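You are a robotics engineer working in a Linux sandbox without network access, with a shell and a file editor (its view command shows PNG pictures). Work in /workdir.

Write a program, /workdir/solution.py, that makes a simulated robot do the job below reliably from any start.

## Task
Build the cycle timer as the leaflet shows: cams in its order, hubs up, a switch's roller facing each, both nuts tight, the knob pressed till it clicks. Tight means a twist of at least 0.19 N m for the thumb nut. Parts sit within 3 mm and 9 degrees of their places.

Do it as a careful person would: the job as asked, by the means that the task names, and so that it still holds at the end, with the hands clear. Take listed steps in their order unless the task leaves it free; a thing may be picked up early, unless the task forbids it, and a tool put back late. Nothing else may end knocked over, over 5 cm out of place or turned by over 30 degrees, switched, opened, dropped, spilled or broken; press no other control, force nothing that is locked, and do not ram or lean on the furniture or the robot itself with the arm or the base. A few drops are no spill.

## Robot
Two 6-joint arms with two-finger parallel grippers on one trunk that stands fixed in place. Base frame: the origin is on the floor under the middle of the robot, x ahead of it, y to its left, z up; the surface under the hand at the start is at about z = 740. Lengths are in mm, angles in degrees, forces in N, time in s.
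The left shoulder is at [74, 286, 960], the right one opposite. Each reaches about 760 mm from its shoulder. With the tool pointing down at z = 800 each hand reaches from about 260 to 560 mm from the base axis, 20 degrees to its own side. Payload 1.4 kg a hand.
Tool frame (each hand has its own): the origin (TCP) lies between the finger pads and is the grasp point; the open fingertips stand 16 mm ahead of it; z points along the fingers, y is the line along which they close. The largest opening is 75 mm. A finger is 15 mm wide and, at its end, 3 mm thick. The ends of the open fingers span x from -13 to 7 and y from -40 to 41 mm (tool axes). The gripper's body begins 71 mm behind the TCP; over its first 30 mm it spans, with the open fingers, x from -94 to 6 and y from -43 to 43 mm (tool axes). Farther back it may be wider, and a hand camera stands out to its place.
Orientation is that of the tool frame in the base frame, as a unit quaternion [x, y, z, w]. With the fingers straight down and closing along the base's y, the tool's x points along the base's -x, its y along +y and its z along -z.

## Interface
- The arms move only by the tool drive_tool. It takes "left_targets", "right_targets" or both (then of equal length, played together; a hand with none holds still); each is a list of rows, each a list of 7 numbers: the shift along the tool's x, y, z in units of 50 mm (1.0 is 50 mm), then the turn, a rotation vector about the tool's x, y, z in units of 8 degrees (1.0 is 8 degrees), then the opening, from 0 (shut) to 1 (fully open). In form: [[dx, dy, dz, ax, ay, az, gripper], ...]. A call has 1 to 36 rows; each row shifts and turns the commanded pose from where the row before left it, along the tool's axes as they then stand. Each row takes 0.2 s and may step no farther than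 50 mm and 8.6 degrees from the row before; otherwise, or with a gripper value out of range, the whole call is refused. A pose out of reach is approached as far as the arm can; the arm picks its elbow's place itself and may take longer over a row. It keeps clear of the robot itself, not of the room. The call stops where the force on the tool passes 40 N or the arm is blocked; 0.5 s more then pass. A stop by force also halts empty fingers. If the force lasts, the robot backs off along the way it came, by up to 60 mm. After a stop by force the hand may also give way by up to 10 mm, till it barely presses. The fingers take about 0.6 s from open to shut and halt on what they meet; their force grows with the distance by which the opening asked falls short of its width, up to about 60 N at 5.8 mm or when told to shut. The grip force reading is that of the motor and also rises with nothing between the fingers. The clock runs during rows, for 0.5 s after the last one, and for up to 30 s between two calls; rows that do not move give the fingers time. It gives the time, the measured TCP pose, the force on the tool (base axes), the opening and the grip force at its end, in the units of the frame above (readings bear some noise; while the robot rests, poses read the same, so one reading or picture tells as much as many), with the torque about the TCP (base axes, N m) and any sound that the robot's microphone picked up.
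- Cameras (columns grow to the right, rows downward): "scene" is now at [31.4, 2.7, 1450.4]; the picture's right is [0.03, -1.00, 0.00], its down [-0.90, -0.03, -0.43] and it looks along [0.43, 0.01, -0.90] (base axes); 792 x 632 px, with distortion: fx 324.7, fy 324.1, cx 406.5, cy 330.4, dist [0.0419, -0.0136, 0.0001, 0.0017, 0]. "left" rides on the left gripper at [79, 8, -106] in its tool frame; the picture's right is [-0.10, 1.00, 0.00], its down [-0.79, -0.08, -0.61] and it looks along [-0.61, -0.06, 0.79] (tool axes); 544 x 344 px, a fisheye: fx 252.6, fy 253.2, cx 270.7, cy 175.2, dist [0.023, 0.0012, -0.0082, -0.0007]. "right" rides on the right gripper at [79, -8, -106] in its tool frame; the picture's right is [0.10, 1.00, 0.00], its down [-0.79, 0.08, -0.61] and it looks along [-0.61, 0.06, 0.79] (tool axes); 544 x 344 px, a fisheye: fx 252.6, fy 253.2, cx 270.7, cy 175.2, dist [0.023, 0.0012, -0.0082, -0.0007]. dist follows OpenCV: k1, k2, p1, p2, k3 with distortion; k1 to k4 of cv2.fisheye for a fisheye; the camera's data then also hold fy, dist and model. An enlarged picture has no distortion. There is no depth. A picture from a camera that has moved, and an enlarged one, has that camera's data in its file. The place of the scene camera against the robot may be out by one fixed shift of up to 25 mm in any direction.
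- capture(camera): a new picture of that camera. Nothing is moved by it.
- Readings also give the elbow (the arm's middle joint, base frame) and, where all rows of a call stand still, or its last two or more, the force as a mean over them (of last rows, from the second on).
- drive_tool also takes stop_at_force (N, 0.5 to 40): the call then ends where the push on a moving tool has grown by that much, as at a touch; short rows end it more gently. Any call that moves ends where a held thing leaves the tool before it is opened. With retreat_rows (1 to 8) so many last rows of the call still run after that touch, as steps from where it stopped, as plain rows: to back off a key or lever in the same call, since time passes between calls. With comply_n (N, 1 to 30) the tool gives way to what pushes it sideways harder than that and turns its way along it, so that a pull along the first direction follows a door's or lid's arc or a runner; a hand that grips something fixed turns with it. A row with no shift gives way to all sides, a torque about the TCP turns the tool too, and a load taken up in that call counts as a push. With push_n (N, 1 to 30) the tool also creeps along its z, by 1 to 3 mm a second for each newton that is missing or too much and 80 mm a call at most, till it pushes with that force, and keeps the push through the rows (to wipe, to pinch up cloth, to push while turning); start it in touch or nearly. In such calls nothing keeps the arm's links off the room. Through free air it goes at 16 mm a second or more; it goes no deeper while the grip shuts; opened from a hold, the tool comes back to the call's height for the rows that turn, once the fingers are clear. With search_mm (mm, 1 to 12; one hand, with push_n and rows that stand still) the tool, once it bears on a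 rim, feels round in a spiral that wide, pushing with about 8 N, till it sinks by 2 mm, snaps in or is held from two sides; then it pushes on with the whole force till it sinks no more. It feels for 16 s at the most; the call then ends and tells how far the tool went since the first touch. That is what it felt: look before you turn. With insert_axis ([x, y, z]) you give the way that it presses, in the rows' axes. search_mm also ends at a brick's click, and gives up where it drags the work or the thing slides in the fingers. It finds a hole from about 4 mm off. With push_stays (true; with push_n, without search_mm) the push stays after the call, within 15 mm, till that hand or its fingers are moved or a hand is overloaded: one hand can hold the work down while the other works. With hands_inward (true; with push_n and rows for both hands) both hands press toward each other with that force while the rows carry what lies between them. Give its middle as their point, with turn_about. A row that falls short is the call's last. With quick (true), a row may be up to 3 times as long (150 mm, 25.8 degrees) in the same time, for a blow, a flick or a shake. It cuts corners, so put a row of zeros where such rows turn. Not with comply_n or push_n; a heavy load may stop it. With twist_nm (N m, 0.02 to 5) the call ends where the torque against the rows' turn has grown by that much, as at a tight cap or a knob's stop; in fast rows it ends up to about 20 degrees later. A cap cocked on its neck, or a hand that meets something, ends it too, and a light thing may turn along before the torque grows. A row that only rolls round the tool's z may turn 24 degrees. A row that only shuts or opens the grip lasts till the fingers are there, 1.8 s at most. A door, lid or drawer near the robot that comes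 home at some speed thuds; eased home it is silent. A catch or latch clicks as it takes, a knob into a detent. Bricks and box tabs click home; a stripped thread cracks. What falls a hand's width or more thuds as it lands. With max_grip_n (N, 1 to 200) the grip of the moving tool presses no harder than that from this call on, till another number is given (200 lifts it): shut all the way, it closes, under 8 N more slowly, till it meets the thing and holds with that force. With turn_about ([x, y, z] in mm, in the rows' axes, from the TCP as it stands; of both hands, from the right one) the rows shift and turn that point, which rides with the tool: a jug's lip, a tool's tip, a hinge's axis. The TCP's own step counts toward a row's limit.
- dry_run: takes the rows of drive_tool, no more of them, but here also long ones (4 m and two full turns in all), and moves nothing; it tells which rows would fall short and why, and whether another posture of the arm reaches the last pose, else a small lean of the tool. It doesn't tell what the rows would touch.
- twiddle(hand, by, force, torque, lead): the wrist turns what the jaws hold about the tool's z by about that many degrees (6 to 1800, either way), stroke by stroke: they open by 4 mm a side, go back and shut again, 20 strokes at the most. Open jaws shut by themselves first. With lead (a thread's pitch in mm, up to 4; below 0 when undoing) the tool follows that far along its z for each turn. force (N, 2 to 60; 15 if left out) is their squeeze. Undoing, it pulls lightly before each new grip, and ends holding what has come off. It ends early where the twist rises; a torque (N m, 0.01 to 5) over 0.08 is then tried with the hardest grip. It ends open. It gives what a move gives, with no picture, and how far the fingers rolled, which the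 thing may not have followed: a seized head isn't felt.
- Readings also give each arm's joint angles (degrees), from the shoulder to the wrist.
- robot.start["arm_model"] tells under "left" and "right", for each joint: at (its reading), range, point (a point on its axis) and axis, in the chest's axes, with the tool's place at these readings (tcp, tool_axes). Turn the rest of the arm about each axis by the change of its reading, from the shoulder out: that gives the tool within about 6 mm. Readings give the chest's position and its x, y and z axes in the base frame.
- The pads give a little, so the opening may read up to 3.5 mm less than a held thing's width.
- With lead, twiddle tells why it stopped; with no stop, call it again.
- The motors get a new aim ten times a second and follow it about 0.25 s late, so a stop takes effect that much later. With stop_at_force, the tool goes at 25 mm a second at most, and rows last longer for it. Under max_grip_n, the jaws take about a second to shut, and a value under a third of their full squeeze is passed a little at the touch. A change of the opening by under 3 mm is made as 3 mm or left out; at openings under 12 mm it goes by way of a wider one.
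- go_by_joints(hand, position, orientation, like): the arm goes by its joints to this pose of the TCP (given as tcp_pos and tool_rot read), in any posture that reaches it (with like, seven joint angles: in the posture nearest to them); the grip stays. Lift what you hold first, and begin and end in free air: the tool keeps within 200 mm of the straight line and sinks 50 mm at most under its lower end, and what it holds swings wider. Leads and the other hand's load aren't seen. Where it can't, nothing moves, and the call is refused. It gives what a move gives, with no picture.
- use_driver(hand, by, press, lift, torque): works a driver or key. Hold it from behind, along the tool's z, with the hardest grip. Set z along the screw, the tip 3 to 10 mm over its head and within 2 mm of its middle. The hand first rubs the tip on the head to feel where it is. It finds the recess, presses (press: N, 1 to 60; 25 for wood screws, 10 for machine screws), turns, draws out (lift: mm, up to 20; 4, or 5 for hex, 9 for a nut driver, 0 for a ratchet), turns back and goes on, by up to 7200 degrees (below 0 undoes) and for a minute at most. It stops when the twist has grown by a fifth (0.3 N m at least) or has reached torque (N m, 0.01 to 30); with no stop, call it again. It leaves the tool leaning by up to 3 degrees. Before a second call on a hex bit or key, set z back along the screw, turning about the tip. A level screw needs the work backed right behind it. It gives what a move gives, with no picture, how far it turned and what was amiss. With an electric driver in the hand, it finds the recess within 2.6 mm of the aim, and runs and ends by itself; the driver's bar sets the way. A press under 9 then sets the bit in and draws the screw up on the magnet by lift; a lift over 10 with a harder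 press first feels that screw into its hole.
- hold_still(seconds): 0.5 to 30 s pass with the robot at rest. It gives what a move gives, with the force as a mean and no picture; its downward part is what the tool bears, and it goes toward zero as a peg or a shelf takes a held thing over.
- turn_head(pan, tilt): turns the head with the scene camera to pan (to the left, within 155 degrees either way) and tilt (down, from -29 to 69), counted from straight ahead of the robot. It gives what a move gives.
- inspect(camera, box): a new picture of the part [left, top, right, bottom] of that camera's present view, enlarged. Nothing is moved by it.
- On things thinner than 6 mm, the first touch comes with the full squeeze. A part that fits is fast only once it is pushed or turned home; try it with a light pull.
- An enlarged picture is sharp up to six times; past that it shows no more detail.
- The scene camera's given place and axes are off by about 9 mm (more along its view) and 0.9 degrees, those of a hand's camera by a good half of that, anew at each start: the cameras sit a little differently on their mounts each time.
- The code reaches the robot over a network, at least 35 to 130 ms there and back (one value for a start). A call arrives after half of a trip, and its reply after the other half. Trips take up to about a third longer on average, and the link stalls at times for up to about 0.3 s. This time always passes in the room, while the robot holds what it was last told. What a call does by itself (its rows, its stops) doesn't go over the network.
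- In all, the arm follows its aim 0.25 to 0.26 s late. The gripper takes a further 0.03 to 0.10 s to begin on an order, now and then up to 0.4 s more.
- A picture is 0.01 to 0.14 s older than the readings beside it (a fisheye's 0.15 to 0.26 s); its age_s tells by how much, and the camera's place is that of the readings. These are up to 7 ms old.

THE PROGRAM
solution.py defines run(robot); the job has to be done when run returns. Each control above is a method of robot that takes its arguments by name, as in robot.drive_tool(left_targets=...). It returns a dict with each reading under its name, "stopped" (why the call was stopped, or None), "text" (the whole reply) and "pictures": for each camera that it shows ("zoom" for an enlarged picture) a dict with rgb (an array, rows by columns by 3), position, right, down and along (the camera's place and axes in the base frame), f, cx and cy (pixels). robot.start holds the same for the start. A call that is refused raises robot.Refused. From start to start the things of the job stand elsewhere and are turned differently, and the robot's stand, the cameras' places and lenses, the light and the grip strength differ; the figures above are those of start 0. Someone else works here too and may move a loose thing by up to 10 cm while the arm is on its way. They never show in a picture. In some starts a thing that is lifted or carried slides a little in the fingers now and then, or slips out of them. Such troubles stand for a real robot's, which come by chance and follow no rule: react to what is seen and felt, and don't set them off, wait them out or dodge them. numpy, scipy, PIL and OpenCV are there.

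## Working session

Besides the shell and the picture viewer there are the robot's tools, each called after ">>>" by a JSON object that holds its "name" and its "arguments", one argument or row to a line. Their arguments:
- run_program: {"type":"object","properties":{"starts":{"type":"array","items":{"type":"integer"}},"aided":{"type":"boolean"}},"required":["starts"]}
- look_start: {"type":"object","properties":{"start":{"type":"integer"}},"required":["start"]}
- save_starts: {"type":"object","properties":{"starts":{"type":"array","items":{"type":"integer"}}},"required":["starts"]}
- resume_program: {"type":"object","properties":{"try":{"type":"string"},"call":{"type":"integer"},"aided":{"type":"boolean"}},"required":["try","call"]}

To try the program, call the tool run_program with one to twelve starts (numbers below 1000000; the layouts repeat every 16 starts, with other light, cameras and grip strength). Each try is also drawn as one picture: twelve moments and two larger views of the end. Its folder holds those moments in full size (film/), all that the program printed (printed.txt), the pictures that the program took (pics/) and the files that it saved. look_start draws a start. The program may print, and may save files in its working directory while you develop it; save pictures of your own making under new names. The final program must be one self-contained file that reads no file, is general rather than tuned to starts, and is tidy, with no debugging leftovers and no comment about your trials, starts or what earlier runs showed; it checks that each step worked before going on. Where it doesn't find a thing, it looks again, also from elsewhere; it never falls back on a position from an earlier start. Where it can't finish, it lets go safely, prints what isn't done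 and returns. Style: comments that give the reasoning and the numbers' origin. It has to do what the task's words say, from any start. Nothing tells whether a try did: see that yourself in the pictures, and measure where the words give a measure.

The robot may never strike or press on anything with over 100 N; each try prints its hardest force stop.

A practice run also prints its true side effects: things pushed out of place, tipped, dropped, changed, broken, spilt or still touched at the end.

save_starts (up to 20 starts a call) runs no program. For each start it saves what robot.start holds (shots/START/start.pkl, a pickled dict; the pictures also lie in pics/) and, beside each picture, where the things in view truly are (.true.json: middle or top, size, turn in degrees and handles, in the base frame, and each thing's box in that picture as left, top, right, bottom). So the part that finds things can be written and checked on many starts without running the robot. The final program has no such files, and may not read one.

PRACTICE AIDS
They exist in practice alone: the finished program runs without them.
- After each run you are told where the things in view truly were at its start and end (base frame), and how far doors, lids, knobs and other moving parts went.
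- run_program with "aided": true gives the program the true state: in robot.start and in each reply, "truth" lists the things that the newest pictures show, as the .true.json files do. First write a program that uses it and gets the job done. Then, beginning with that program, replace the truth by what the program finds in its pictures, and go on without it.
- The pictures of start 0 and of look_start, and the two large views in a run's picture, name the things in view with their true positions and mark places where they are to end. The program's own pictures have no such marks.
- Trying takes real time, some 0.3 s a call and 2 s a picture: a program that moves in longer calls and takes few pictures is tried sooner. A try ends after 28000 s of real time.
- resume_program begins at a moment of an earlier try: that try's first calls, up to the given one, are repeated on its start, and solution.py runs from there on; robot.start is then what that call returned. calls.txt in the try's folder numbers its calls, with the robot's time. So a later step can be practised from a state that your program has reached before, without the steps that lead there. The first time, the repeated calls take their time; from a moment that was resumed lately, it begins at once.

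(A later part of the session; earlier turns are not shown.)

```bash
cd /workdir && ls -la . src dev && wc -l src/*.py
```

```text
.:
total 44
drwxr-xr-x  8 agent agent 4096 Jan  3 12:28 .
drwxr-xr-x 22 root  root  4096 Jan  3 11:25 ..
drwxr-xr-x  2 agent agent 4096 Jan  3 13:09 dev
drwxr-xr-x  2 agent agent 4096 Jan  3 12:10 pics
drwxr-xr-x 30 agent agent 4096 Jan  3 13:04 runs
drwxr-xr-x 18 agent agent 4096 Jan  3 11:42 shots
-rw-r--r--  1 agent agent 6689 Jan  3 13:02 solution.py
drwxr-xr-x  2 agent agent 4096 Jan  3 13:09 src
drwxr-xr-x  3 agent agent 4096 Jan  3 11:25 start0

dev:
total 548
drwxr-xr-x 2 agent agent   4096 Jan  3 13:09 .
drwxr-xr-x 8 agent agent   4096 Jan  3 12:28 ..
-rw-r--r-- 1 agent agent   1485 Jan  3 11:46 base.py
-rw-r--r-- 1 agent agent   5165 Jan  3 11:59 core.py
-rw-r--r-- 1 agent agent   2496 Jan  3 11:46 e1.py
-rw-r--r-- 1 agent agent   1910 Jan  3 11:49 e2.py
-rw-r--r-- 1 agent agent   2134 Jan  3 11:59 e3.py
-rw-r--r-- 1 agent agent   1331 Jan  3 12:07 e4.py
-rw-r--r-- 1 agent agent   1405 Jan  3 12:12 e5.py
-rw-r--r-- 1 agent agent      0 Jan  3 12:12 e56.py
-rw-r--r-- 1 agent agent    957 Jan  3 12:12 e6.py
-rw-r--r-- 1 agent agent   1524 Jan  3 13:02 e7.py
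-rw-r--r-- 1 agent agent 130974 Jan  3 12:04 frames.pkl
-rw-r--r-- 1 agent agent 110546 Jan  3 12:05 frames2.pkl
-rw-r--r-- 1 agent agent      0 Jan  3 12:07 items.pkl
-rw-r--r-- 1 agent agent   1337 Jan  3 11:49 kin0.py
-rw-r--r-- 1 agent agent  36086 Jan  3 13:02 layouts.pkl
-rw-r--r-- 1 agent agent   1039 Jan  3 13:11 o0
-rw-r--r-- 1 agent agent   1025 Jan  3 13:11 o1
-rw-r--r-- 1 agent agent 107364 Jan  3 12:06 parts.pkl
-rw-r--r-- 1 agent agent   5131 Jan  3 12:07 shapes0.py
-rw-r--r-- 1 agent agent   1530 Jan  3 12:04 t1.py
-rw-r--r-- 1 agent agent    522 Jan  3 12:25 t10.py
-rw-r--r-- 1 agent agent    489 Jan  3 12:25 t11.py
-rw-r--r-- 1 agent agent   1048 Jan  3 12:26 t12.py
-rw-r--r-- 1 agent agent   1086 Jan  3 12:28 t13.py
-rw-r--r-- 1 agent agent   1779 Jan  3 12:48 t14.py
-rw-r--r-- 1 agent agent    389 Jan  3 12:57 t15.py
-rw-r--r-- 1 agent agent    615 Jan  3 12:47 t16.py
-rw-r--r-- 1 agent agent    838 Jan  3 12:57 t17.py
-rw-r--r-- 1 agent agent    948 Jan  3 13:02 t18.py
-rw-r--r-- 1 agent agent    519 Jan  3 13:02 t19.py
-rw-r--r-- 1 agent agent    430 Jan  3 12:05 t2.py
-rw-r--r-- 1 agent agent   1528 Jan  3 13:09 t20.py
-rw-r--r-- 1 agent agent   1249 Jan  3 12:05 t3.py
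-rw-r--r-- 1 agent agent   1408 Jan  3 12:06 t4.py
-rw-r--r-- 1 agent agent   1371 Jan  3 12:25 t5.py
-rw-r--r-- 1 agent agent    935 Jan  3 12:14 t6.py
-rw-r--r-- 1 agent agent    327 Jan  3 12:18 t7.py
-rw-r--r-- 1 agent agent   2228 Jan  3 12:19 t8.py
-rw-r--r-- 1 agent agent    843 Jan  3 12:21 t9.py
-rw-r--r-- 1 agent agent    926 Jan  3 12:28 u2.py
-rw-r--r-- 1 agent agent   3106 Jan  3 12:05 util.py
-rw-r--r-- 1 agent agent   8244 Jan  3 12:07 vis.py

src:
total 76
drwxr-xr-x 2 agent agent  4096 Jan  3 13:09 .
drwxr-xr-x 8 agent agent  4096 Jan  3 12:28 ..
-rw-r--r-- 1 agent agent  4731 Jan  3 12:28 p1_geometry.py
-rw-r--r-- 1 agent agent 14524 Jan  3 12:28 p2_vision.py
-rw-r--r-- 1 agent agent 17921 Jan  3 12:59 p3_parts.py
-rw-r--r-- 1 agent agent 10891 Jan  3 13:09 p4_map.py
-rw-r--r-- 1 agent agent 10610 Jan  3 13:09 p5_plan.py
  151 src/p1_geometry.py
  296 src/p2_vision.py
  373 src/p3_parts.py
  214 src/p4_map.py
  207 src/p5_plan.py
 1241 total
```

```bash
cd /workdir && cat src/p1_geometry.py src/p2_vision.py
```

```text
"""Builds the cycle timer.

The head camera finds the parts and reads the cams' order off the leaflet. The arms'
readings are some millimetres and degrees off, so every grasp and every fit is aimed with
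the hand's camera, by laying edge models of the parts over its pictures. A part that the
fitting arm cannot take the right way round is first set down where it can.

Lengths are in mm, angles in degrees, forces in N. Poses are 4 x 4 matrices.
"""
from functools import lru_cache
from itertools import permutations
from types import SimpleNamespace

import cv2
import numpy as np
from scipy.spatial import ConvexHull
from scipy.spatial.transform import Rotation


class Trouble(Exception):
    """A step did not work out; the text says which."""


# ---------------------------------------------------------------------------- geometry

rad, deg, norm = np.radians, np.degrees, np.linalg.norm


def rx(angle):
    c, s = np.cos(rad(angle)), np.sin(rad(angle))
    return np.array([[1, 0, 0], [0, c, -s], [0, s, c]])


def ry(angle):
    c, s = np.cos(rad(angle)), np.sin(rad(angle))
    return np.array([[c, 0, s], [0, 1, 0], [-s, 0, c]])


def rz(angle):
    c, s = np.cos(rad(angle)), np.sin(rad(angle))
    return np.array([[c, -s, 0], [s, c, 0], [0, 0, 1]])


def pose(R=None, p=(0, 0, 0)):
    T = np.eye(4)
    if R is not None:
        T[:3, :3] = R
    T[:3, 3] = p
    return T


def shift(x=0., y=0., z=0.):
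    return pose(None, (x, y, z))


def inv(T):
    return pose(T[:3, :3].T, -T[:3, :3].T @ T[:3, 3])


def apply(T, points):
    return np.asarray(points) @ T[:3, :3].T + T[:3, 3]


def rotvec(R):
    return Rotation.from_matrix(R[:3, :3]).as_rotvec(degrees=True)


def twist(d):
    """The pose of a shift d[:3] and a rotation vector d[3:]."""
    return pose(cv2.Rodrigues(rad(np.asarray(d[3:], float)))[0], d[:3])


def untwist(T):
    return np.r_[T[:3, 3], rotvec(T)]


def wrap(angle):
    return (angle + 180) % 360 - 180


def yaw_of(T):
    return deg(np.arctan2(T[1, 0], T[0, 0]))


def tilt_of(T):
    return deg(np.arccos(np.clip(T[2, 2], -1, 1)))


def nearest_rotation(M):
    U, _, V = np.linalg.svd(M)
    return U @ V


def pointing_down(yaw, pitch=0., roll=0.):
    """The tool's orientation; with yaw 0 its camera is on the robot's side, and a
    positive pitch tips the fingers away from the camera."""
    return rz(yaw) @ ry(180 - pitch) @ rx(roll)


# ---------------------------------------------------------------------------- kinematics
# The links are those of robot.start["arm_model"], written out so that the inverse is in
# closed form. q is: base, shoulder, elbow, wrist pitch, wrist swing, roll.

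SIDE = {'left': 1, 'right': -1}
UPPER_ARM, FOREARM, WRIST, ELBOW_BEND = 264., 252.2, 74., 13.76
WRIST_TO_TCP = np.array([44., 0, 166.3])
Q_LOW = np.array([-148., -88, 2, -88, -88, -118])
Q_HIGH = np.array([148., 118, 175, 88, 88, 118])


def arm_base(side):
    return np.array([60., 300 * SIDE[side], 960])


def link_angles(q):
    return rad([q[1], q[1] + q[2] - ELBOW_BEND, q[1] + q[2] + q[3]])


def forward(side, q):
    a, links, turn = link_angles(q), np.array([UPPER_ARM, FOREARM, WRIST]), rz(q[0])
    wrist = arm_base(side) + turn @ [20 + links @ np.sin(a), 0, links @ np.cos(a)]
    R = turn @ ry(q[1] + q[2] + q[3]) @ rx(-q[4]) @ rz(q[5])
    return pose(R, wrist + R @ WRIST_TO_TCP)


def inverse(side, T):
    """Joint angles for one pose or a stack of poses; NaN where out of reach."""
    R = T[..., :3, :3]
    wrist = T[..., :3, 3] - R @ WRIST_TO_TCP - arm_base(side)
    base = np.arctan2(wrist[..., 1], wrist[..., 0])
    c, s = np.cos(base)[..., None], np.sin(base)[..., None]
    ahead, across = c * R[..., 0, :] + s * R[..., 1, :], c * R[..., 1, :] - s * R[..., 0, :]
    pitch = np.arctan2(ahead[..., 2], R[..., 2, 2]) % (2 * np.pi)
    out = np.hypot(wrist[..., 0], wrist[..., 1]) - 20 - WRIST * np.sin(pitch)
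    up = wrist[..., 2] - WRIST * np.cos(pitch)
    k = (out ** 2 + up ** 2 - UPPER_ARM ** 2 - FOREARM ** 2) / (2 * UPPER_ARM * FOREARM)
    bend = np.arccos(np.where(abs(k) <= 1, k, np.nan))
    shoulder = np.arctan2(out, up) - np.arctan2(FOREARM * np.sin(bend),
                                                UPPER_ARM + FOREARM * np.cos(bend))
    elbow = bend + rad(ELBOW_BEND)
    return deg(np.stack([base, shoulder, elbow, pitch - shoulder - elbow,
                         np.arcsin(np.clip(across[..., 2], -1, 1)),
                         np.arctan2(across[..., 0], across[..., 1])], -1))


def joint_margin(q):
    """Degrees to the nearest joint limit; the stretched elbow counts as one."""
    room = np.minimum(np.minimum(q - Q_LOW, Q_HIGH - q).min(-1), (q[..., 2] - ELBOW_BEND - 8) / 3)
    return np.nan_to_num(room, nan=-90.)


# ---------------------------------------------------------------------------- pictures

FAINT = .06     # a step in brightness, as a share of the brightness, that is still an edge


def to_pixels(lens, points):
    """Projects points given in the camera's axes, by OpenCV's lens models."""
    x, y, z = np.moveaxis(np.asarray(points, float), -1, 0)
    k = lens.get('dist')
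    if lens.get('model') == 'fisheye':
        r = np.maximum(np.hypot(x, y), 1e-9)
        t = np.arctan2(r, z)
        s = t * (1 + k[0] * t ** 2 + k[1] * t ** 4 + k[2] * t ** 6 + k[3] * t ** 8) / r
        a, b = x * s, y * s
    else:
        z = np.maximum(z, 1e-3)
        a, b = x / z, y / z
        if lens.get('model'):
            r2 = np.minimum(a * a + b * b, 3.)
            s = 1 + k[0] * r2 + k[1] * r2 ** 2 + k[4] * r2 ** 3
            a, b = (a * s + 2 * k[2] * a * b + k[3] * (r2 + 2 * a * a),
                    b * s + k[2] * (r2 + 2 * b * b) + 2 * k[3] * a * b)
    return np.stack([lens['cx'] + lens['f'] * a, lens['cy'] + lens.get('fy', lens['f']) * b], -1)


def sample(image, uv):
    uv = uv.astype(np.float32)
    return cv2.remap(image, uv[..., 0], uv[..., 1], cv2.INTER_LINEAR)


def edge_tensor(rgb, blur):
    """Colour gradients as (xx, xy, yy), relative to the light so that shade counts alike."""
    image = cv2.GaussianBlur(rgb.astype(np.float32), (0, 0), blur)
    light = cv2.GaussianBlur(image.max(2), (0, 0), 3 * blur) + 40
    gx, gy = cv2.Sobel(image, cv2.CV_32F, 1, 0), cv2.Sobel(image, cv2.CV_32F, 0, 1)
    gain = (float(np.hypot(blur, 1.)) * 2.5 / 8 / light) ** 2   # a sharp step reads its height
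    return np.stack([(gx * gx).sum(2), (gx * gy).sum(2), (gy * gy).sum(2)], 2) * gain[..., None]


def edge_field(rgb, valid, spread=1.):
    """Edges as unit vectors of twice their angle: clutter then averages out."""
    J = edge_tensor(rgb, 1.)
    strength = J[..., 0] + J[..., 2] + (1.5 * FAINT) ** 2
    field = np.stack([J[..., 0] - J[..., 2], 2 * J[..., 1]], 2) * (valid / strength)[..., None]
    return cv2.GaussianBlur(field.astype(np.float32), (0, 0), spread)


class View:
    """A picture, with the camera that took it and the readings of that moment."""

    def __init__(self, picture, camera, q=None, width=None):
        self.lens, self.rgb, self.f = picture, picture['rgb'], picture['f']
        self.camera, self.q, self.width = camera, q, width
        axes = np.stack([picture['right'], picture['down'], picture['along']], 1)
        self.given_pose = pose(nearest_rotation(axes), picture['position'])
        self.tensors = {}

    def pixels(self, points):
        return to_pixels(self.lens, points)

    def inside(self, uv, margin=3):
        size = np.array(self.rgb.shape[1::-1])
        return ((uv > margin) & (uv < size - 1 - margin)).all(-1)

    def colours(self, points):
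        uv = self.pixels(points)
        return sample(self.rgb, uv[None])[0][self.inside(uv, 0)].astype(float)

    def from_above(self, T, z, half, scale):
        """The plane at height z over T, as a square map with scale pixels to the mm."""
        steps = np.arange(-int(half * scale), int(half * scale) + 1) / scale
        x, y = np.meshgrid(steps, steps)
        uv = self.pixels(apply(T, np.stack([x, y, np.full_like(x, z)], -1)))
        shrink = self.f / norm(T[:3, 3]) / scale
        rgb = cv2.GaussianBlur(self.rgb, (0, 0), .4 * shrink) if shrink > 1.3 else self.rgb
        return sample(rgb, uv), self.inside(uv, 3 + 2 * shrink)

    def nearest_edges(self, uv, normal, sigma):
        """Along each normal, the offset and strength of the likeliest edge."""
        blur = 1. if sigma < 3.5 else 2.
        if blur not in self.tensors:
            self.tensors[blur] = edge_tensor(self.rgb, blur)
        step = blur / 2
        count = int(np.ceil(2.5 * sigma / step)) + 1
        offsets = np.arange(-count, count + 1) * step
        J = sample(self.tensors[blur], uv[:, None] + offsets[:, None] * normal[:, None])
        nx, ny = normal[:, :1], normal[:, 1:]
        power = np.maximum(J[..., 0] * nx * nx + 2 * J[..., 1] * nx * ny + J[..., 2] * ny * ny, 1e-12)
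        g = np.sqrt(power)
        aligned = (power / (J[..., 0] + J[..., 2] + 1e-9)) ** 3
        merit = (power / (power + FAINT ** 2) * aligned * g ** .25)[:, 1:-1]
        merit = merit * ((g[:, 1:-1] >= g[:, :-2]) & (g[:, 1:-1] > g[:, 2:]))
        best = np.argmax(merit * np.exp(-.5 * (offsets[1:-1] / sigma) ** 2), 1)
        row = np.arange(len(uv))
        a, b, c = g[row, best], g[row, best + 1], g[row, best + 2]
        summit = np.clip(.5 * (a - c) / np.minimum(a - 2 * b + c, -1e-9), -1, 1)
        return offsets[best + 1] + step * summit, merit[row, best]


# ---------------------------------------------------------------------------- edge models

def arc(radius, start=0., end=360., count=None, at=(0., 0.)):
    angles = rad(np.linspace(start, end, count or max(3, round((end - start) / 8)),
                             endpoint=end - start < 360))
    return radius * np.stack([np.cos(angles), np.sin(angles)], 1) + at


def rect(x0, x1, y0, y1):
    return np.array([[x0, y0], [x1, y0], [x1, y1], [x0, y1]], float)


def level(xy, z):
    return np.c_[xy, np.full(len(xy), z)]


class Shape:
    """The edges that a thing shows, as weighted points, and the convex lumps that hide."""

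    def __init__(self, top, gap=1.2):
        self.top, self.gap = top, gap       # top: the height of the face that shows best
        self.points, self.tangents, self.weights = np.zeros((0, 3)), np.zeros((0, 3)), np.zeros(0)
        self.lumps, self.limbs = [], []

    def edge(self, corners, closed=False, weight=1., gap=None):
        corners = np.asarray(corners, float)
        if closed:
            corners = np.vstack([corners, corners[:1]])
        legs = np.diff(corners, axis=0)
        lengths = norm(legs, axis=1)
        run = np.r_[0, np.cumsum(lengths)]
        count = max(1, round(run[-1] / (gap or self.gap)))
        at = (np.arange(count) + .5) * run[-1] / count
        leg = np.searchsorted(run, at) - 1
        tangents = legs[leg] / lengths[leg, None]
        self.points = np.vstack([self.points, corners[leg] + tangents * (at - run[leg])[:, None]])
        self.tangents = np.vstack([self.tangents, tangents])
        self.weights = np.r_[self.weights, np.full(count, weight)]

    def circle(self, radius, z, at=(0., 0.), weight=1., gap=None):
        self.edge(level(arc(radius, at=at), z), True, weight, gap or min(self.gap, radius / 2))

    def lump(self, corners):
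        planes = np.unique(ConvexHull(corners).equations.round(5), axis=0).astype(np.float32)
        centre = np.mean(corners, axis=0)
        self.lumps.append((planes, centre, norm(corners - centre, axis=1).max()))

    def prism(self, xy, z0, z1):
        self.lump(np.vstack([level(xy, z0), level(xy, z1)]))

    def block(self, xy, z0, z1, foot=.6):
        self.edge(level(xy, z1), True)
        if foot:
            self.edge(level(xy, z0), True, foot)
            for corner in xy:
                self.edge([[*corner, z0], [*corner, z1]], weight=foot)
        self.prism(xy, z0, z1)

    def limb(self, radius, z0, z1, at=(0., 0.), start=0., end=360.):
        """The outline of a round side, whose place depends on where the eye is."""
        count = max(1, round((z1 - z0) / self.gap))
        self.limbs.append((at, radius, z0 + (np.arange(count) + .5) * (z1 - z0) / count, start, end))

    def rod(self, radius, z0, z1, at=(0., 0.), top=1., foot=.5):
        for z, weight in ((z1, top), (z0, foot)):
            if weight:
                self.circle(radius, z, at, weight)
        self.limb(radius, z0, z1, at)
        self.prism(arc(radius, count=24 if radius > 8 else 10, at=at), z0, z1)

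    def hides(self, points, eye, grow=-.12):
        """Which of the points have a lump between them and the eye."""
        hidden = np.zeros(len(points), bool)
        rays = eye - points
        rays /= norm(rays, axis=1)[:, None]
        for planes, centre, radius in self.lumps:
            aside = centre - points
            miss = (aside ** 2).sum(1) - np.maximum((aside * rays).sum(1), 0) ** 2
            near = np.flatnonzero((miss < (radius + 2 * abs(grow)) ** 2) & ~hidden)
            a = points[near].astype(np.float32) @ planes[:, :3].T + (planes[:, 3] - grow)
            b = (planes[:, :3] @ eye + planes[:, 3] - grow).astype(np.float32)
            t = a / (a - b + 1e-9)
            enter = np.where(a > 0, np.where(b < 0, t, 2), 0).max(1)
            hidden[near] = enter < np.where((a <= 0) & (b > 0), t, 1).min(1)
        return hidden

    def seen_from(self, eye, thin=1):
        """Points, tangents and weights of the edges that the shape itself leaves in view."""
        points, tangents, weights = [self.points], [self.tangents], [self.weights]
        for at, radius, z, start, end in self.limbs:
            dx, dy = eye[:2] - at
            if np.hypot(dx, dy) < 1.5 * radius:
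                continue
            for side in (1, -1):
                angle = np.arctan2(dy, dx) + side * np.arccos(radius / np.hypot(dx, dy))
                if (deg(angle) - start) % 360 <= end - start:
                    xy = radius * np.array([np.cos(angle), np.sin(angle)]) + at
                    points.append(np.c_[np.tile(xy, (len(z), 1)), z])
                    tangents.append(np.tile([0, 0, 1.], (len(z), 1)))
                    weights.append(np.ones(len(z)))
        edges = [np.concatenate(a)[::thin] for a in (points, tangents, weights)]
        shown = ~self.hides(edges[0], eye)
        return [a[shown] for a in edges]

    def stencil(self, eye, yaw, scale):
        """The edge field of the turned shape in a map of the plane of its top."""
        points, tangents, weights = self.seen_from(rz(-yaw) @ eye)
        points, tangents = points @ rz(yaw).T, tangents @ rz(yaw).T

        def drop(p):
            return (eye + (p - eye) * ((self.top - eye[2]) / (p[:, 2:] - eye[2])))[:, :2]
        xy = drop(points)
        along = (drop(points + .1 * tangents) - xy) / .1
        weights = weights * np.minimum(norm(along, axis=1), 1)
        angle = 2 * np.arctan2(along[:, 0], -along[:, 1])
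        half = int(np.ceil(abs(xy).max() * scale))
        column, row = (np.round(xy * scale).astype(int) + half).T
        stencil = np.zeros((2 * half + 1, 2 * half + 1, 2), np.float32)
        np.add.at(stencil, (row, column),
                  np.stack([np.cos(angle), np.sin(angle)], 1) * (weights / weights.sum())[:, None])
        return stencil


def visible_edges(shape, T, view, screens=()):
    """The edges of the shape at T (in the camera's axes) that the picture should show.
    A screen is (shape, pose, margin) of something that may stand in front."""
    edges = shape.seen_from(inv(T)[:3, 3])
    placed = apply(T, edges[0])
    shown = (placed[:, 2] > 10) & view.inside(view.pixels(placed))
    for screen, at, margin in screens:
        back = inv(at)
        shown[shown] = ~screen.hides(apply(back, placed[shown]), back[:3, 3], margin)
    return [a[shown] for a in edges]


def edge_normals(view, T, points, tangents):
    """Pixels and normals of the edges, and how little each is foreshortened (0 to 1)."""
    placed = apply(T, points)
    uv = view.pixels(placed)
    along = view.pixels(placed + .1 * tangents @ T[:3, :3].T) - uv
    length = norm(along, axis=1) + 1e-9
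    normal = np.stack([along[:, 1], -along[:, 0]], 1) / length[:, None]
    return uv, normal, np.clip(length * placed[:, 2] / view.f / .1, 0, 1)


def fit_shape(shape, T, view, screens=(), leeway=(10, 10, 10, 3, 3, 10), reach=2.):
    """Pulls the shape from T onto the edges within reach (mm). The leeway is how far it is
    likely to be from T, in its own axes. The score is the share of its edges found."""
    prior, start = np.diag(1 / np.square(leeway)), T
    sigma, sigmas = reach * view.f / norm(T[:3, 3]) / 2, [1.2, 1., 1.]
    while sigma > 1.2:
        sigmas.insert(-3, sigma)
        sigma *= .7
    for turn, sigma in enumerate(sigmas):
        if turn % 3 == 0:
            points, tangents, weights = visible_edges(shape, T, view, screens)
        if len(points) < 20:
            return SimpleNamespace(T=start, score=0., count=0, info=np.zeros((6, 6)))
        uv, normal, facing = edge_normals(view, T, points, tangents)
        offset, strength = view.nearest_edges(uv, normal, sigma)
        J = np.stack([((view.pixels(apply(T @ twist(d), points)) - uv) * normal).sum(1) / .01
                      for d in .01 * np.eye(6)], 1)
        home, step = untwist(inv(T) @ start), np.zeros(6)
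        for _ in range(5):      # reweighted, so that stray edges lose their say
            w = weights * facing * strength / (1 + ((offset - J @ step) / (.6 * sigma)) ** 2) ** 2
            w /= 4 * sigma ** 2
            info = J.T @ (J * w[:, None])
            step = np.linalg.solve(info + prior, J.T @ (w * offset) + prior @ home)
        T = T @ twist(step)
    found = np.minimum(strength / .5, 1) * np.exp(-.5 * ((offset - J @ step) / .9) ** 2)
    return SimpleNamespace(T=T, info=info, count=len(points),
                           score=np.average(found, weights=weights * facing + 1e-9))


def best_places(shape, T, view, radius, yaws, scale=1.5, count=3, apart=4.):
    """Tries the shape at all shifts up to radius and all the yaws from T; gives the best
    few as (score, pose), no two of them nearer than apart and turned alike."""
    eye = inv(T)[:3, 3]
    stencils = [shape.stencil(eye, yaw, scale) for yaw in yaws]
    reach, rim = int(radius * scale), max(map(len, stencils)) // 2
    field = edge_field(*view.from_above(T, shape.top, (reach + rim + .5) / scale, scale))
    peaks = []
    for yaw, stencil in zip(yaws, stencils):
        cut = slice(rim - len(stencil) // 2, len(field) - rim + len(stencil) // 2)
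        scores = cv2.matchTemplate(field[cut, cut], stencil, cv2.TM_CCORR)
        for _ in range(count if apart > 10 else 1):
            _, score, _, spot = cv2.minMaxLoc(scores)
            peaks.append((score, (spot[0] - reach) / scale, (spot[1] - reach) / scale, yaw))
            cv2.circle(scores, spot, int(apart * scale), -1, -1)
    kept = []
    for score, x, y, yaw in sorted(peaks, reverse=True):
        if len(kept) < count and all(np.hypot(x - k[1], y - k[2]) > apart or
                                     (apart <= 10 and abs(wrap(yaw - k[3])) > 15) for k in kept):
            kept.append((score, x, y, yaw))
    return [(score, T @ pose(rz(yaw), (x, y, 0))) for score, x, y, yaw in kept]
```

```bash
cd /workdir && cat src/p3_parts.py
```

```text
# ---------------------------------------------------------------------------- the kit
# All sizes were measured in close pictures. A part's origin is on its underside, and its
# x axis points at the flat of its D hole (a switch's: away from its roller), so every
# part ends up turned like the frame. The frame's origin is on top of its base, and its x
# axis runs from the shaft to the pins.

SHAFT_X, SHAFT_TOP = -20., 88.6
PINS_X, PINS_Y, PINS_TOP = 27., 11., 63.
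POSTS_X, POSTS_TOP, STUDS_TOP = 68., 64.5, 78.2
BASE_HEIGHT, LAYER = 30., 11.
CAM_LOBES = {'blue': ((0, 60), (180, 240)), 'green': ((60, 150), (240, 300)),
             'yellow': ((150, 180), (300, 360)), 'red': ((0, 150), (180, 330)),
             'white': ((30, 60), (120, 150), (210, 300))}
LEAFLET_WIDTH, LEAFLET_HEIGHT, LEAFLET_SLOPE = 428., 307., 60.


def frame_shape():
    shape = Shape(0., 2.)
    shape.block(rect(-82, 82, -42, 42), -BASE_HEIGHT, 0, foot=0)
    for side in (-1, 1):
        shape.rod(5.5, 0, POSTS_TOP, (side * POSTS_X, 0))
        shape.rod(3., POSTS_TOP, STUDS_TOP, (side * POSTS_X, 0), top=.5, foot=0)
        shape.rod(1.95, 0, PINS_TOP - 3, (PINS_X, side * PINS_Y), top=0, foot=0)
        for end in (-1, 1):
            shape.circle(4.2, .3, (73. * end, 33. * side), .5)
    axis = (SHAFT_X, 0)
    section = arc(5., 60, 300, 10, axis)
    shape.limb(5., 0, 84, axis, 60, 300)
    for corner in section[[0, -1]]:
        shape.edge([[*corner, 0], [*corner, 84]], weight=.7)
    shape.lump(np.vstack([level(section, 0), level(section, 84),
                          level(arc(2.7, count=8, at=axis), SHAFT_TOP)]))
    shape.circle(2.7, SHAFT_TOP, axis, .5)
    shape.rod(4.45, 0, 7.3, (6., 33.))      # the pawl's post and arm
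    shape.block(np.array([[-18, 27.5], [1, 30.25], [1, 34.45], [-18, 31.7]]), 1, 5.5, foot=0)
    return shape


def d_hole(z, shape=None):
    shape = shape or Shape(z)
    rim = level(arc(5.52, 60, 300, 9), z)
    shape.edge(rim, gap=.8)
    shape.edge(rim[[-1, 0]], gap=.5)
    return shape


def cam_outline(lobes):
    """For each lobe its own outline, with ramps of 5 degrees, and the valley after it."""
    pieces = []
    for (start, end), (after, _) in zip(lobes, lobes[1:] + ((lobes[0][0] + 360, 0),)):
        pieces.append(np.vstack([arc(18.55, start, start, 1),
                                 arc(22.05, start + 5, end - 5, (end - start) // 5),
                                 arc(18.55, end, end, 1)]))
        pieces.append(arc(18.55, end, after, (after - end) // 5 + 1)[1:-1])
    return pieces


def cam_shape(lobes):
    shape, pieces = Shape(8.), cam_outline(lobes)
    shape.edge(level(np.vstack(pieces), 8), True)
    shape.edge(level(np.vstack(pieces), 0), True, .6)
    for lobe, (start, end), (after, _) in zip(pieces[::2], lobes, lobes[1:] + lobes[:1]):
        shape.prism(lobe, 0, 8)
        shape.limb(22.05, 0, 8, start=start + 5, end=end - 5)
        shape.limb(18.55, 0, 8, start=end, end=end + (after - end) % 360)
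        for corner in lobe[[1, -2]]:
            shape.edge([[*corner, 0], [*corner, 8]], weight=.7)
    shape.prism(arc(18.55, count=24), 0, 8)
    shape.rod(10., 8, LAYER)
    return d_hole(LAYER, shape)


def ratchet_shape():
    shape = Shape(8., .9)
    teeth = np.vstack([arc(radius, a + lag, a + lag, 1)
                       for a in range(0, 360, 10) for radius, lag in ((25., 0), (23.4, 6.7))])
    shape.edge(level(teeth, 8), True)
    shape.edge(level(teeth, 0), True, .6)
    shape.prism(arc(24., count=24), 0, 8)
    return d_hole(8, shape)


def dial_shape():
    shape = Shape(8.)
    shape.rod(26., 0, 8)
    return d_hole(8, shape)


def pinned_shape(height):
    """The spacer, and the body of a switch."""
    shape = Shape(height)
    shape.block(rect(-9, 9, -18, 18), 0, height)
    for side in (-1, 1):
        shape.circle(2.55, height, (0, side * PINS_Y), gap=.8)
    return shape


def switch_shape():
    shape = pinned_shape(LAYER)
    for y in (-11, 0, 11):
        terminal = rect(9, 18, y - 3.1, y + 3.1)
        shape.edge(level(terminal, 6.1))
        shape.prism(terminal, 5.3, 6.1)
    shape.rod(2.65, 1.8, 8.2, (-21., -6.), foot=.7)
    lever = np.array([[-9.5, 15], [-19, -4]])
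    shape.edge(level(lever, 8.5), weight=.3)
    shape.prism(np.vstack([lever - (.4, 0), lever + (.4, 0)]), 2.5, 8.5)
    return shape


def plate_shape():
    shape = Shape(3., 2.)
    shape.block(rect(-78, 78, -17, 17), 0, 3)
    for x, radius in ((-POSTS_X, 3.55), (POSTS_X, 3.55), (SHAFT_X, 5.7)):
        shape.circle(radius, 3, (x, 0), gap=.8)
    return shape


def nut_shape():
    shape = Shape(17., 1.)
    shape.rod(12.3, 6, 17, foot=.7)
    shape.circle(3., 17, gap=.6)
    return shape


def knob_shape():
    shape = Shape(22., 1.)
    shape.rod(13., 0, 20.5, top=0, foot=1)
    shape.circle(12., 22, weight=.7)
    return shape


def leaflet_shape():
    """The board's rim, the panels' grid and the large drawing from above. The board lies
    in the x, y plane as one reads it, with the origin at the middle of its foot."""
    shape = Shape(0., 6.)
    shape.edge(level(rect(-LEAFLET_WIDTH / 2, LEAFLET_WIDTH / 2, 0, LEAFLET_HEIGHT), 0), True)
    shape.edge(level(rect(54, 192, 11, 81), 0), True, 2.)
    shape.edge(level(rect(58, 188, 31, 60), 0), True)
    for y in (96.5, 186, 275):
        shape.edge([[-205, y, 0], [205, y, 0]], weight=.4)
    return shape


@lru_cache(maxsize=None)
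def fingers_shape(width):
    """The fingers in tool axes: wedges whose backs run up at about 45 degrees. The edges
    are those that the hand's own camera sees against the table."""
    shape = Shape(0., 1.5)
    for side in (1, -1):
        def placed(corners):
            return (np.array(corners, float) + (0, width / 2, 0)) * (1, side, 1)
        front = [[7, 2.85, 15.8], [6.8, 7.75, -11.1], [7, 19.7, -40], [7, 25, -66]]
        back = [[-5.7, 0, 16], [-26.3, .4, -10], [-48.8, 2.4, -33], [-94, 3, -56]]
        shape.edge(placed(front[:3]))
        shape.edge(placed([[7, 2.4, 16], [7, .5, 16]]), weight=2., gap=.4)
        shape.edge(placed([[6, 0, 16]] + back[:3]))
        for i in range(3):
            inner = [[7, 0, front[i][2]], [7, 0, front[i + 1][2]]]
            shape.lump(placed(front[i:i + 2] + back[i:i + 2] + inner))
    return shape


class Kind:
    """What is known of a kind of part before it is seen."""

    def __init__(self, name, shape, outline, height, face, colour, *, count=1, rest=0.,
                 repeats=360, key=None, disc=False, rough=None):
        self.name, self.shape, self.outline, self.height = name, shape, outline, height
        self.face = face            # points on its top that show its colour
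        self.colour = colour        # logs of red/green, blue/green and brightness, less the table's
        self.count = count
        self.rest = rest            # the height of its origin over the table
        self.repeats = repeats      # the turn after which it fits again; 0 if round
        self.key = key              # its hole for the shaft
        self.disc = disc            # whether only the hole tells how it is turned
        self.rough = rough or (shape, repeats)      # a plainer shape for the first search
        self.radius = norm(outline, axis=1).max()
        self.scale = 1. if self.radius < 50 else .4     # pixels to the mm in a search


def make_kinds():
    def ring(radius, z):
        return level(arc(radius, count=24), z)

    def discs(*rods):
        shape = Shape(8.)
        for rod in rods:
            shape.rod(*rod)
        return shape, 0
    strip = np.array([[x, y] for x in (-5, 5) for y in range(-15, 16, 3)])
    tints = {'blue': (-.6, .7, -.5), 'green': (-.8, -.45, -.55), 'yellow': (.08, -1., -.25),
             'red': (1., 0, -.65), 'white': (-.05, .13, .2)}
    any_cam = discs((18.55, 0, 8), (10., 8, LAYER))
    any_cam[0].circle(22., 8)
    shaft_hole = Shape(3.)
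    shaft_hole.circle(5.7, 3, (SHAFT_X, 0), gap=.8)
    kinds = [Kind(name + ' cam', cam_shape(lobes), np.vstack(cam_outline(lobes)), LAYER, ring(15, 8),
                  tints[name], key=d_hole(LAYER), rough=any_cam) for name, lobes in CAM_LOBES.items()]
    kinds += [
        Kind('frame', frame_shape(), rect(-82, 82, -42, 42), SHAFT_TOP,
             level(strip * (12, 2), 0), (-.08, .14, -.15), rest=BASE_HEIGHT),
        Kind('ratchet wheel', ratchet_shape(), arc(25.), 8., ring(15, 8), (-.08, .17, -.4),
             key=d_hole(8), disc=True, rough=discs((24.2, 0, 8))),
        Kind('dial', dial_shape(), arc(26.), 8., ring(10, 8), (-.03, .02, .15),
             key=d_hole(8), disc=True, rough=discs((26., 0, 8))),
        Kind('spacer', pinned_shape(8.), rect(-9, 9, -18, 18), 8., level(strip, 8),
             (.43, -.42, -.55), repeats=180),
        Kind('switch', switch_shape(), rect(-24, 18, -18, 18), LAYER, level(strip, LAYER),
             (-.06, .16, -1.2), count=5, rough=(pinned_shape(LAYER), 180)),
        Kind('top plate', plate_shape(), rect(-78, 78, -17, 17), 3.,
             level(strip[:, ::-1] * (4, 2), 3), (.07, -.44, -.3), key=shaft_hole,
             rest=12.),     # it lies on two sticks
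        Kind('thumb nut', nut_shape(), arc(12.3), 17., ring(8, 17), (.12, -.66, -.4),
             count=2, repeats=0),
        Kind('knob', knob_shape(), arc(13.), 22., ring(7, 22), (-.06, .14, -1.3), repeats=0)]
    return {kind.name: kind for kind in kinds}


KINDS = make_kinds()


# ---------------------------------------------------------------------------- recognising

def colour_misfit(kind, T, view):
    """How far the colour at T is from the kind's; up to 1 is usual. Each point is compared
    with the table just beside it, which takes out the light's cast and any shadow's edge."""
    bearing = kind.face[:, :2] / norm(kind.face[:, :2], axis=1)[:, None]
    beside = level(bearing * ((bearing @ kind.outline.T).max(1)[:, None] + 10), -kind.rest)
    uv = view.pixels(apply(T, np.stack([kind.face, beside])))
    own, table = sample(view.rgb, uv)[:, view.inside(uv, 0).all(0)] + 8.
    if len(own) < 5:
        return np.inf
    c = np.log(own / table)
    seen = np.median([c[:, 0] - c[:, 1], c[:, 2] - c[:, 1], c.mean(1)], axis=1)
    tint = .14 + .3 * norm(kind.colour[:2])
    return norm((seen - kind.colour) / (tint, tint, .45 + .3 * abs(kind.colour[2])))


def turns(kind, repeats, within=180., pixels=3.):
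    """Yaws to try, spaced so that the rim moves by so many pixels of the search."""
    step = deg(pixels / kind.scale / kind.radius)
    count = int(min(within, repeats / 2) / step)
    return np.arange(-count, count + 1) * step


def round_search_scale(kind):
    """Coarse enough to blur a disc's teeth into a circle."""
    return .55 if kind.disc else kind.scale


def recognise(kind, T, view, radius, turn=180., screens=(), leeway=(5, 5, 8, 2, 2, 6)):
    """The best fit of the kind within radius and turn of T."""
    if kind.disc:
        place = best_places(kind.rough[0], T, view, radius, [0.], round_search_scale(kind))[0][1]
        rim = fit_shape(kind.rough[0], place, view, screens, leeway, 3.)
        # The ratchet's teeth repeat every 10 degrees, so the hole has to settle the turn first.
        keys = [fit_shape(kind.key, start, view, screens, (.4, .4, .2, .2, .2, 8), .7) for _, start
                in best_places(kind.key, rim.T, view, 1., np.arange(-turn, turn + 1, 4.), 4.)]
        place = max(keys, key=lambda fit: fit.score).T
        place[:3, 3] = rim.T[:3, 3]
        fit = max((fit_shape(kind.shape, place @ pose(rz(lag)), view, screens, leeway, .8)
                   for lag in (0, -3.3, 3.3)), key=lambda fit: fit.score)
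        fit.score = max(fit.score, rim.score)       # from afar the teeth do not show
        return fit
    places = best_places(kind.shape, T, view, radius, turns(kind, kind.repeats, turn), 1.5 * kind.scale)
    fits = [fit_shape(kind.shape, start, view, screens, leeway, 2.5 / kind.scale)
            for match, start in places if match >= min(.6 * places[0][0], places[0][0])]

    def merit(fit):     # the plate and two cams look the same after half a turn, but for the hole
        if not kind.key or len(fits) == 1:
            return fit.score
        return fit.score + .5 * fit_shape(kind.key, fit.T, view, screens, [.3] * 6, .5).score
    return max(fits, key=merit)


def spot_parts(view, patch, half, kinds, screens=(), ignore=lambda T: False):
    """All that looks like one of the kinds on a square of the table about patch (a pose in
    the camera's axes), as (merit, kind, fit)."""
    found, peaks = [], {}
    for kind in kinds:
        shape, repeats = kind.rough
        if shape not in peaks:
            peaks[shape] = best_places(shape, patch @ shift(z=kind.rest), view, half,
                                       turns(kind, repeats, pixels=4.5), round_search_scale(kind),
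                                       16 if kind.radius < 50 else 3, 25.)
        likely = [T for match, T in peaks[shape]
                  if match > .15 and not ignore(T) and colour_misfit(kind, T, view) < 1.5]
        for T in likely[:kind.count + 2]:
            fit = recognise(kind, T, view, 5 / kind.scale, 180., screens, (5, 5, 8, 1, 1, 6))
            misfit = colour_misfit(kind, fit.T, view)
            whole = len(kind.shape.seen_from(inv(fit.T)[:3, 3])[0])
            # A fit that has to leave the table by a twentieth of its distance is the wrong size.
            lifted = abs((inv(patch) @ fit.T)[2, 3] - kind.rest) / norm(fit.T[:3, 3])
            if fit.score > .35 and misfit < 1.3 and fit.count > .6 * whole and lifted < .05:
                found.append((fit.score - .15 * misfit, kind, fit))
    return found


def leaflet_pose(x, y, yaw, table):
    """The board with its foot at x, y, leaning back toward yaw."""
    return pose(rz(yaw - 90) @ rx(LEAFLET_SLOPE), (x, y, table + 1))


def spot_leaflet(view, camera, table):
    """The leaflet's fit in a wide picture. It is the largest patch of print on white; about
    there it is tried at all places and turns, by where it bears ink and where it is blank."""
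    grey = view.rgb.min(2).astype(np.float32)
    size = 2 * int(view.f / 44) + 1
    paper = np.minimum(*(cv2.morphologyEx(grey, cv2.MORPH_CLOSE, np.ones(box))
                         for box in ((size, 1), (1, size))))     # long gaps in a wall are no ink
    ink = (1 - grey / (paper + 1)) * (paper / np.percentile(paper, 98)) ** 2
    busiest = (-50, 200, 0)     # title and icons draw the print's middle up and to the left
    back, middle = inv(camera), apply(leaflet_pose(0, 0, 0, table), busiest)
    grid = level(np.mgrid[300:1200:10, -700:800:10].reshape(2, -1).T, middle[2])
    density = cv2.GaussianBlur(np.clip(ink - .15, 0, .2), (0, 0), view.f / 8)
    centre = grid[np.argmax(sample(density, view.pixels(apply(back, grid))[None]))]
    corners = np.array([[-205.5 + 82.3 * (i % 5), 275 - 89.5 * (i // 5)] for i in range(10)])
    title = np.array([[x, 290] for x in range(-190, -20, 18)])
    rim = np.array([[x, y] for x in (-218, 218) for y in range(30, 300, 45)])
    inked = np.vstack([title, corners + (3, -9), corners[1:7] + (71, -9), corners + (32, -40),
                       [[-50, 30], [-50, 60]]])
    blank = np.vstack([title + (205, 3), rim, corners + (41, -88), [[-108, 50], [25, 50]]])
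    marks = level(np.vstack([inked, blank]), 0)

    def best(yaw, centre, offsets, ink):
        at = leaflet_pose(0, 0, yaw, table)
        at[:3, 3] = centre - at[:3, :3] @ busiest
        seen = sample(ink, view.pixels(apply(back, apply(at, marks) + offsets[:, None])))
        scores = seen[:, :len(inked)].mean(1) - seen[:, len(inked):].mean(1)
        offset = offsets[np.argmax(scores)]
        return scores.max(), yaw, centre + offset, shift(*offset) @ at
    soft, sharp = (np.sqrt(cv2.GaussianBlur(ink, (0, 0), view.f / k) + .02) for k in (130, 260))
    flat = level(np.mgrid[-150:151:6, -150:151:6].reshape(2, -1).T, 0)
    coarse = sorted((best(yaw, centre, flat, soft) for yaw in range(-70, 71, 3)), key=lambda b: -b[0])
    # The camera's own height is uncertain, so the second round also tries up and down.
    around = np.mgrid[-40:41:4, -16:17:4, -32:33:4].reshape(3, -1).T
    fine = [max((best(yaw + turn, centre, around, sharp) for turn in (-1.5, 0, 1.5)), key=lambda b: b[0])
            for _, yaw, centre, _ in coarse[:4]]
    fits = [fit_shape(leaflet_shape(), back @ b[3], view, (), (15, 15, 15, 2, 3, 3), 8.) for b in fine]
    return max(fits, key=lambda fit: fit.score)


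def behind_leaflet(point, leaflet):
    """Whether the leaflet hides this point from a camera at the origin."""
    back = inv(leaflet)
    eye, point = back[:3, 3], apply(back, point)
    x, y, _ = eye + (point - eye) * eye[2] / (eye[2] - point[2])
    return abs(x) < LEAFLET_WIDTH / 2 and 0 < y < LEAFLET_HEIGHT and point[2] < 0


def read_cam_order(view, T):
    """Steps 3 to 7 each show their cam in the top right corner of the panel. Gives the
    cams' names from the bottom up, or None if the colours leave a doubt."""
    spot = level(np.vstack([arc(2.5, count=8), arc(5., count=16)]) * (1, .6), 0)
    tints = []
    for step in range(3, 8):
        row, column = divmod(step - 1, 5)
        icon = T @ shift(-135.5 + 82.3 * column, 266 - 89.7 * row)
        own, paper = view.colours(apply(icon, spot)), view.colours(apply(icon, spot + (-55, -16, 0)))
        if min(len(own), len(paper)) < len(spot):
            return None
        c = np.log((np.median(own, 0) + 8) / (np.percentile(paper, 80, axis=0) + 8))
        tints.append([c[0] - c[1], c[2] - c[1]])
    printed = {'blue': (-.55, .7), 'green': (-.75, -.55), 'yellow': (.25, -1.1), 'red': (1.1, 0.),
               'white': (0., -.05)}
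    orders = sorted((norm(np.array(tints) - [printed[name] for name in order]), order)
                    for order in permutations(printed))
    if orders[0][0] > .8 * orders[1][0]:
        return None
    return [name + ' cam' for name in orders[0][1]]
```

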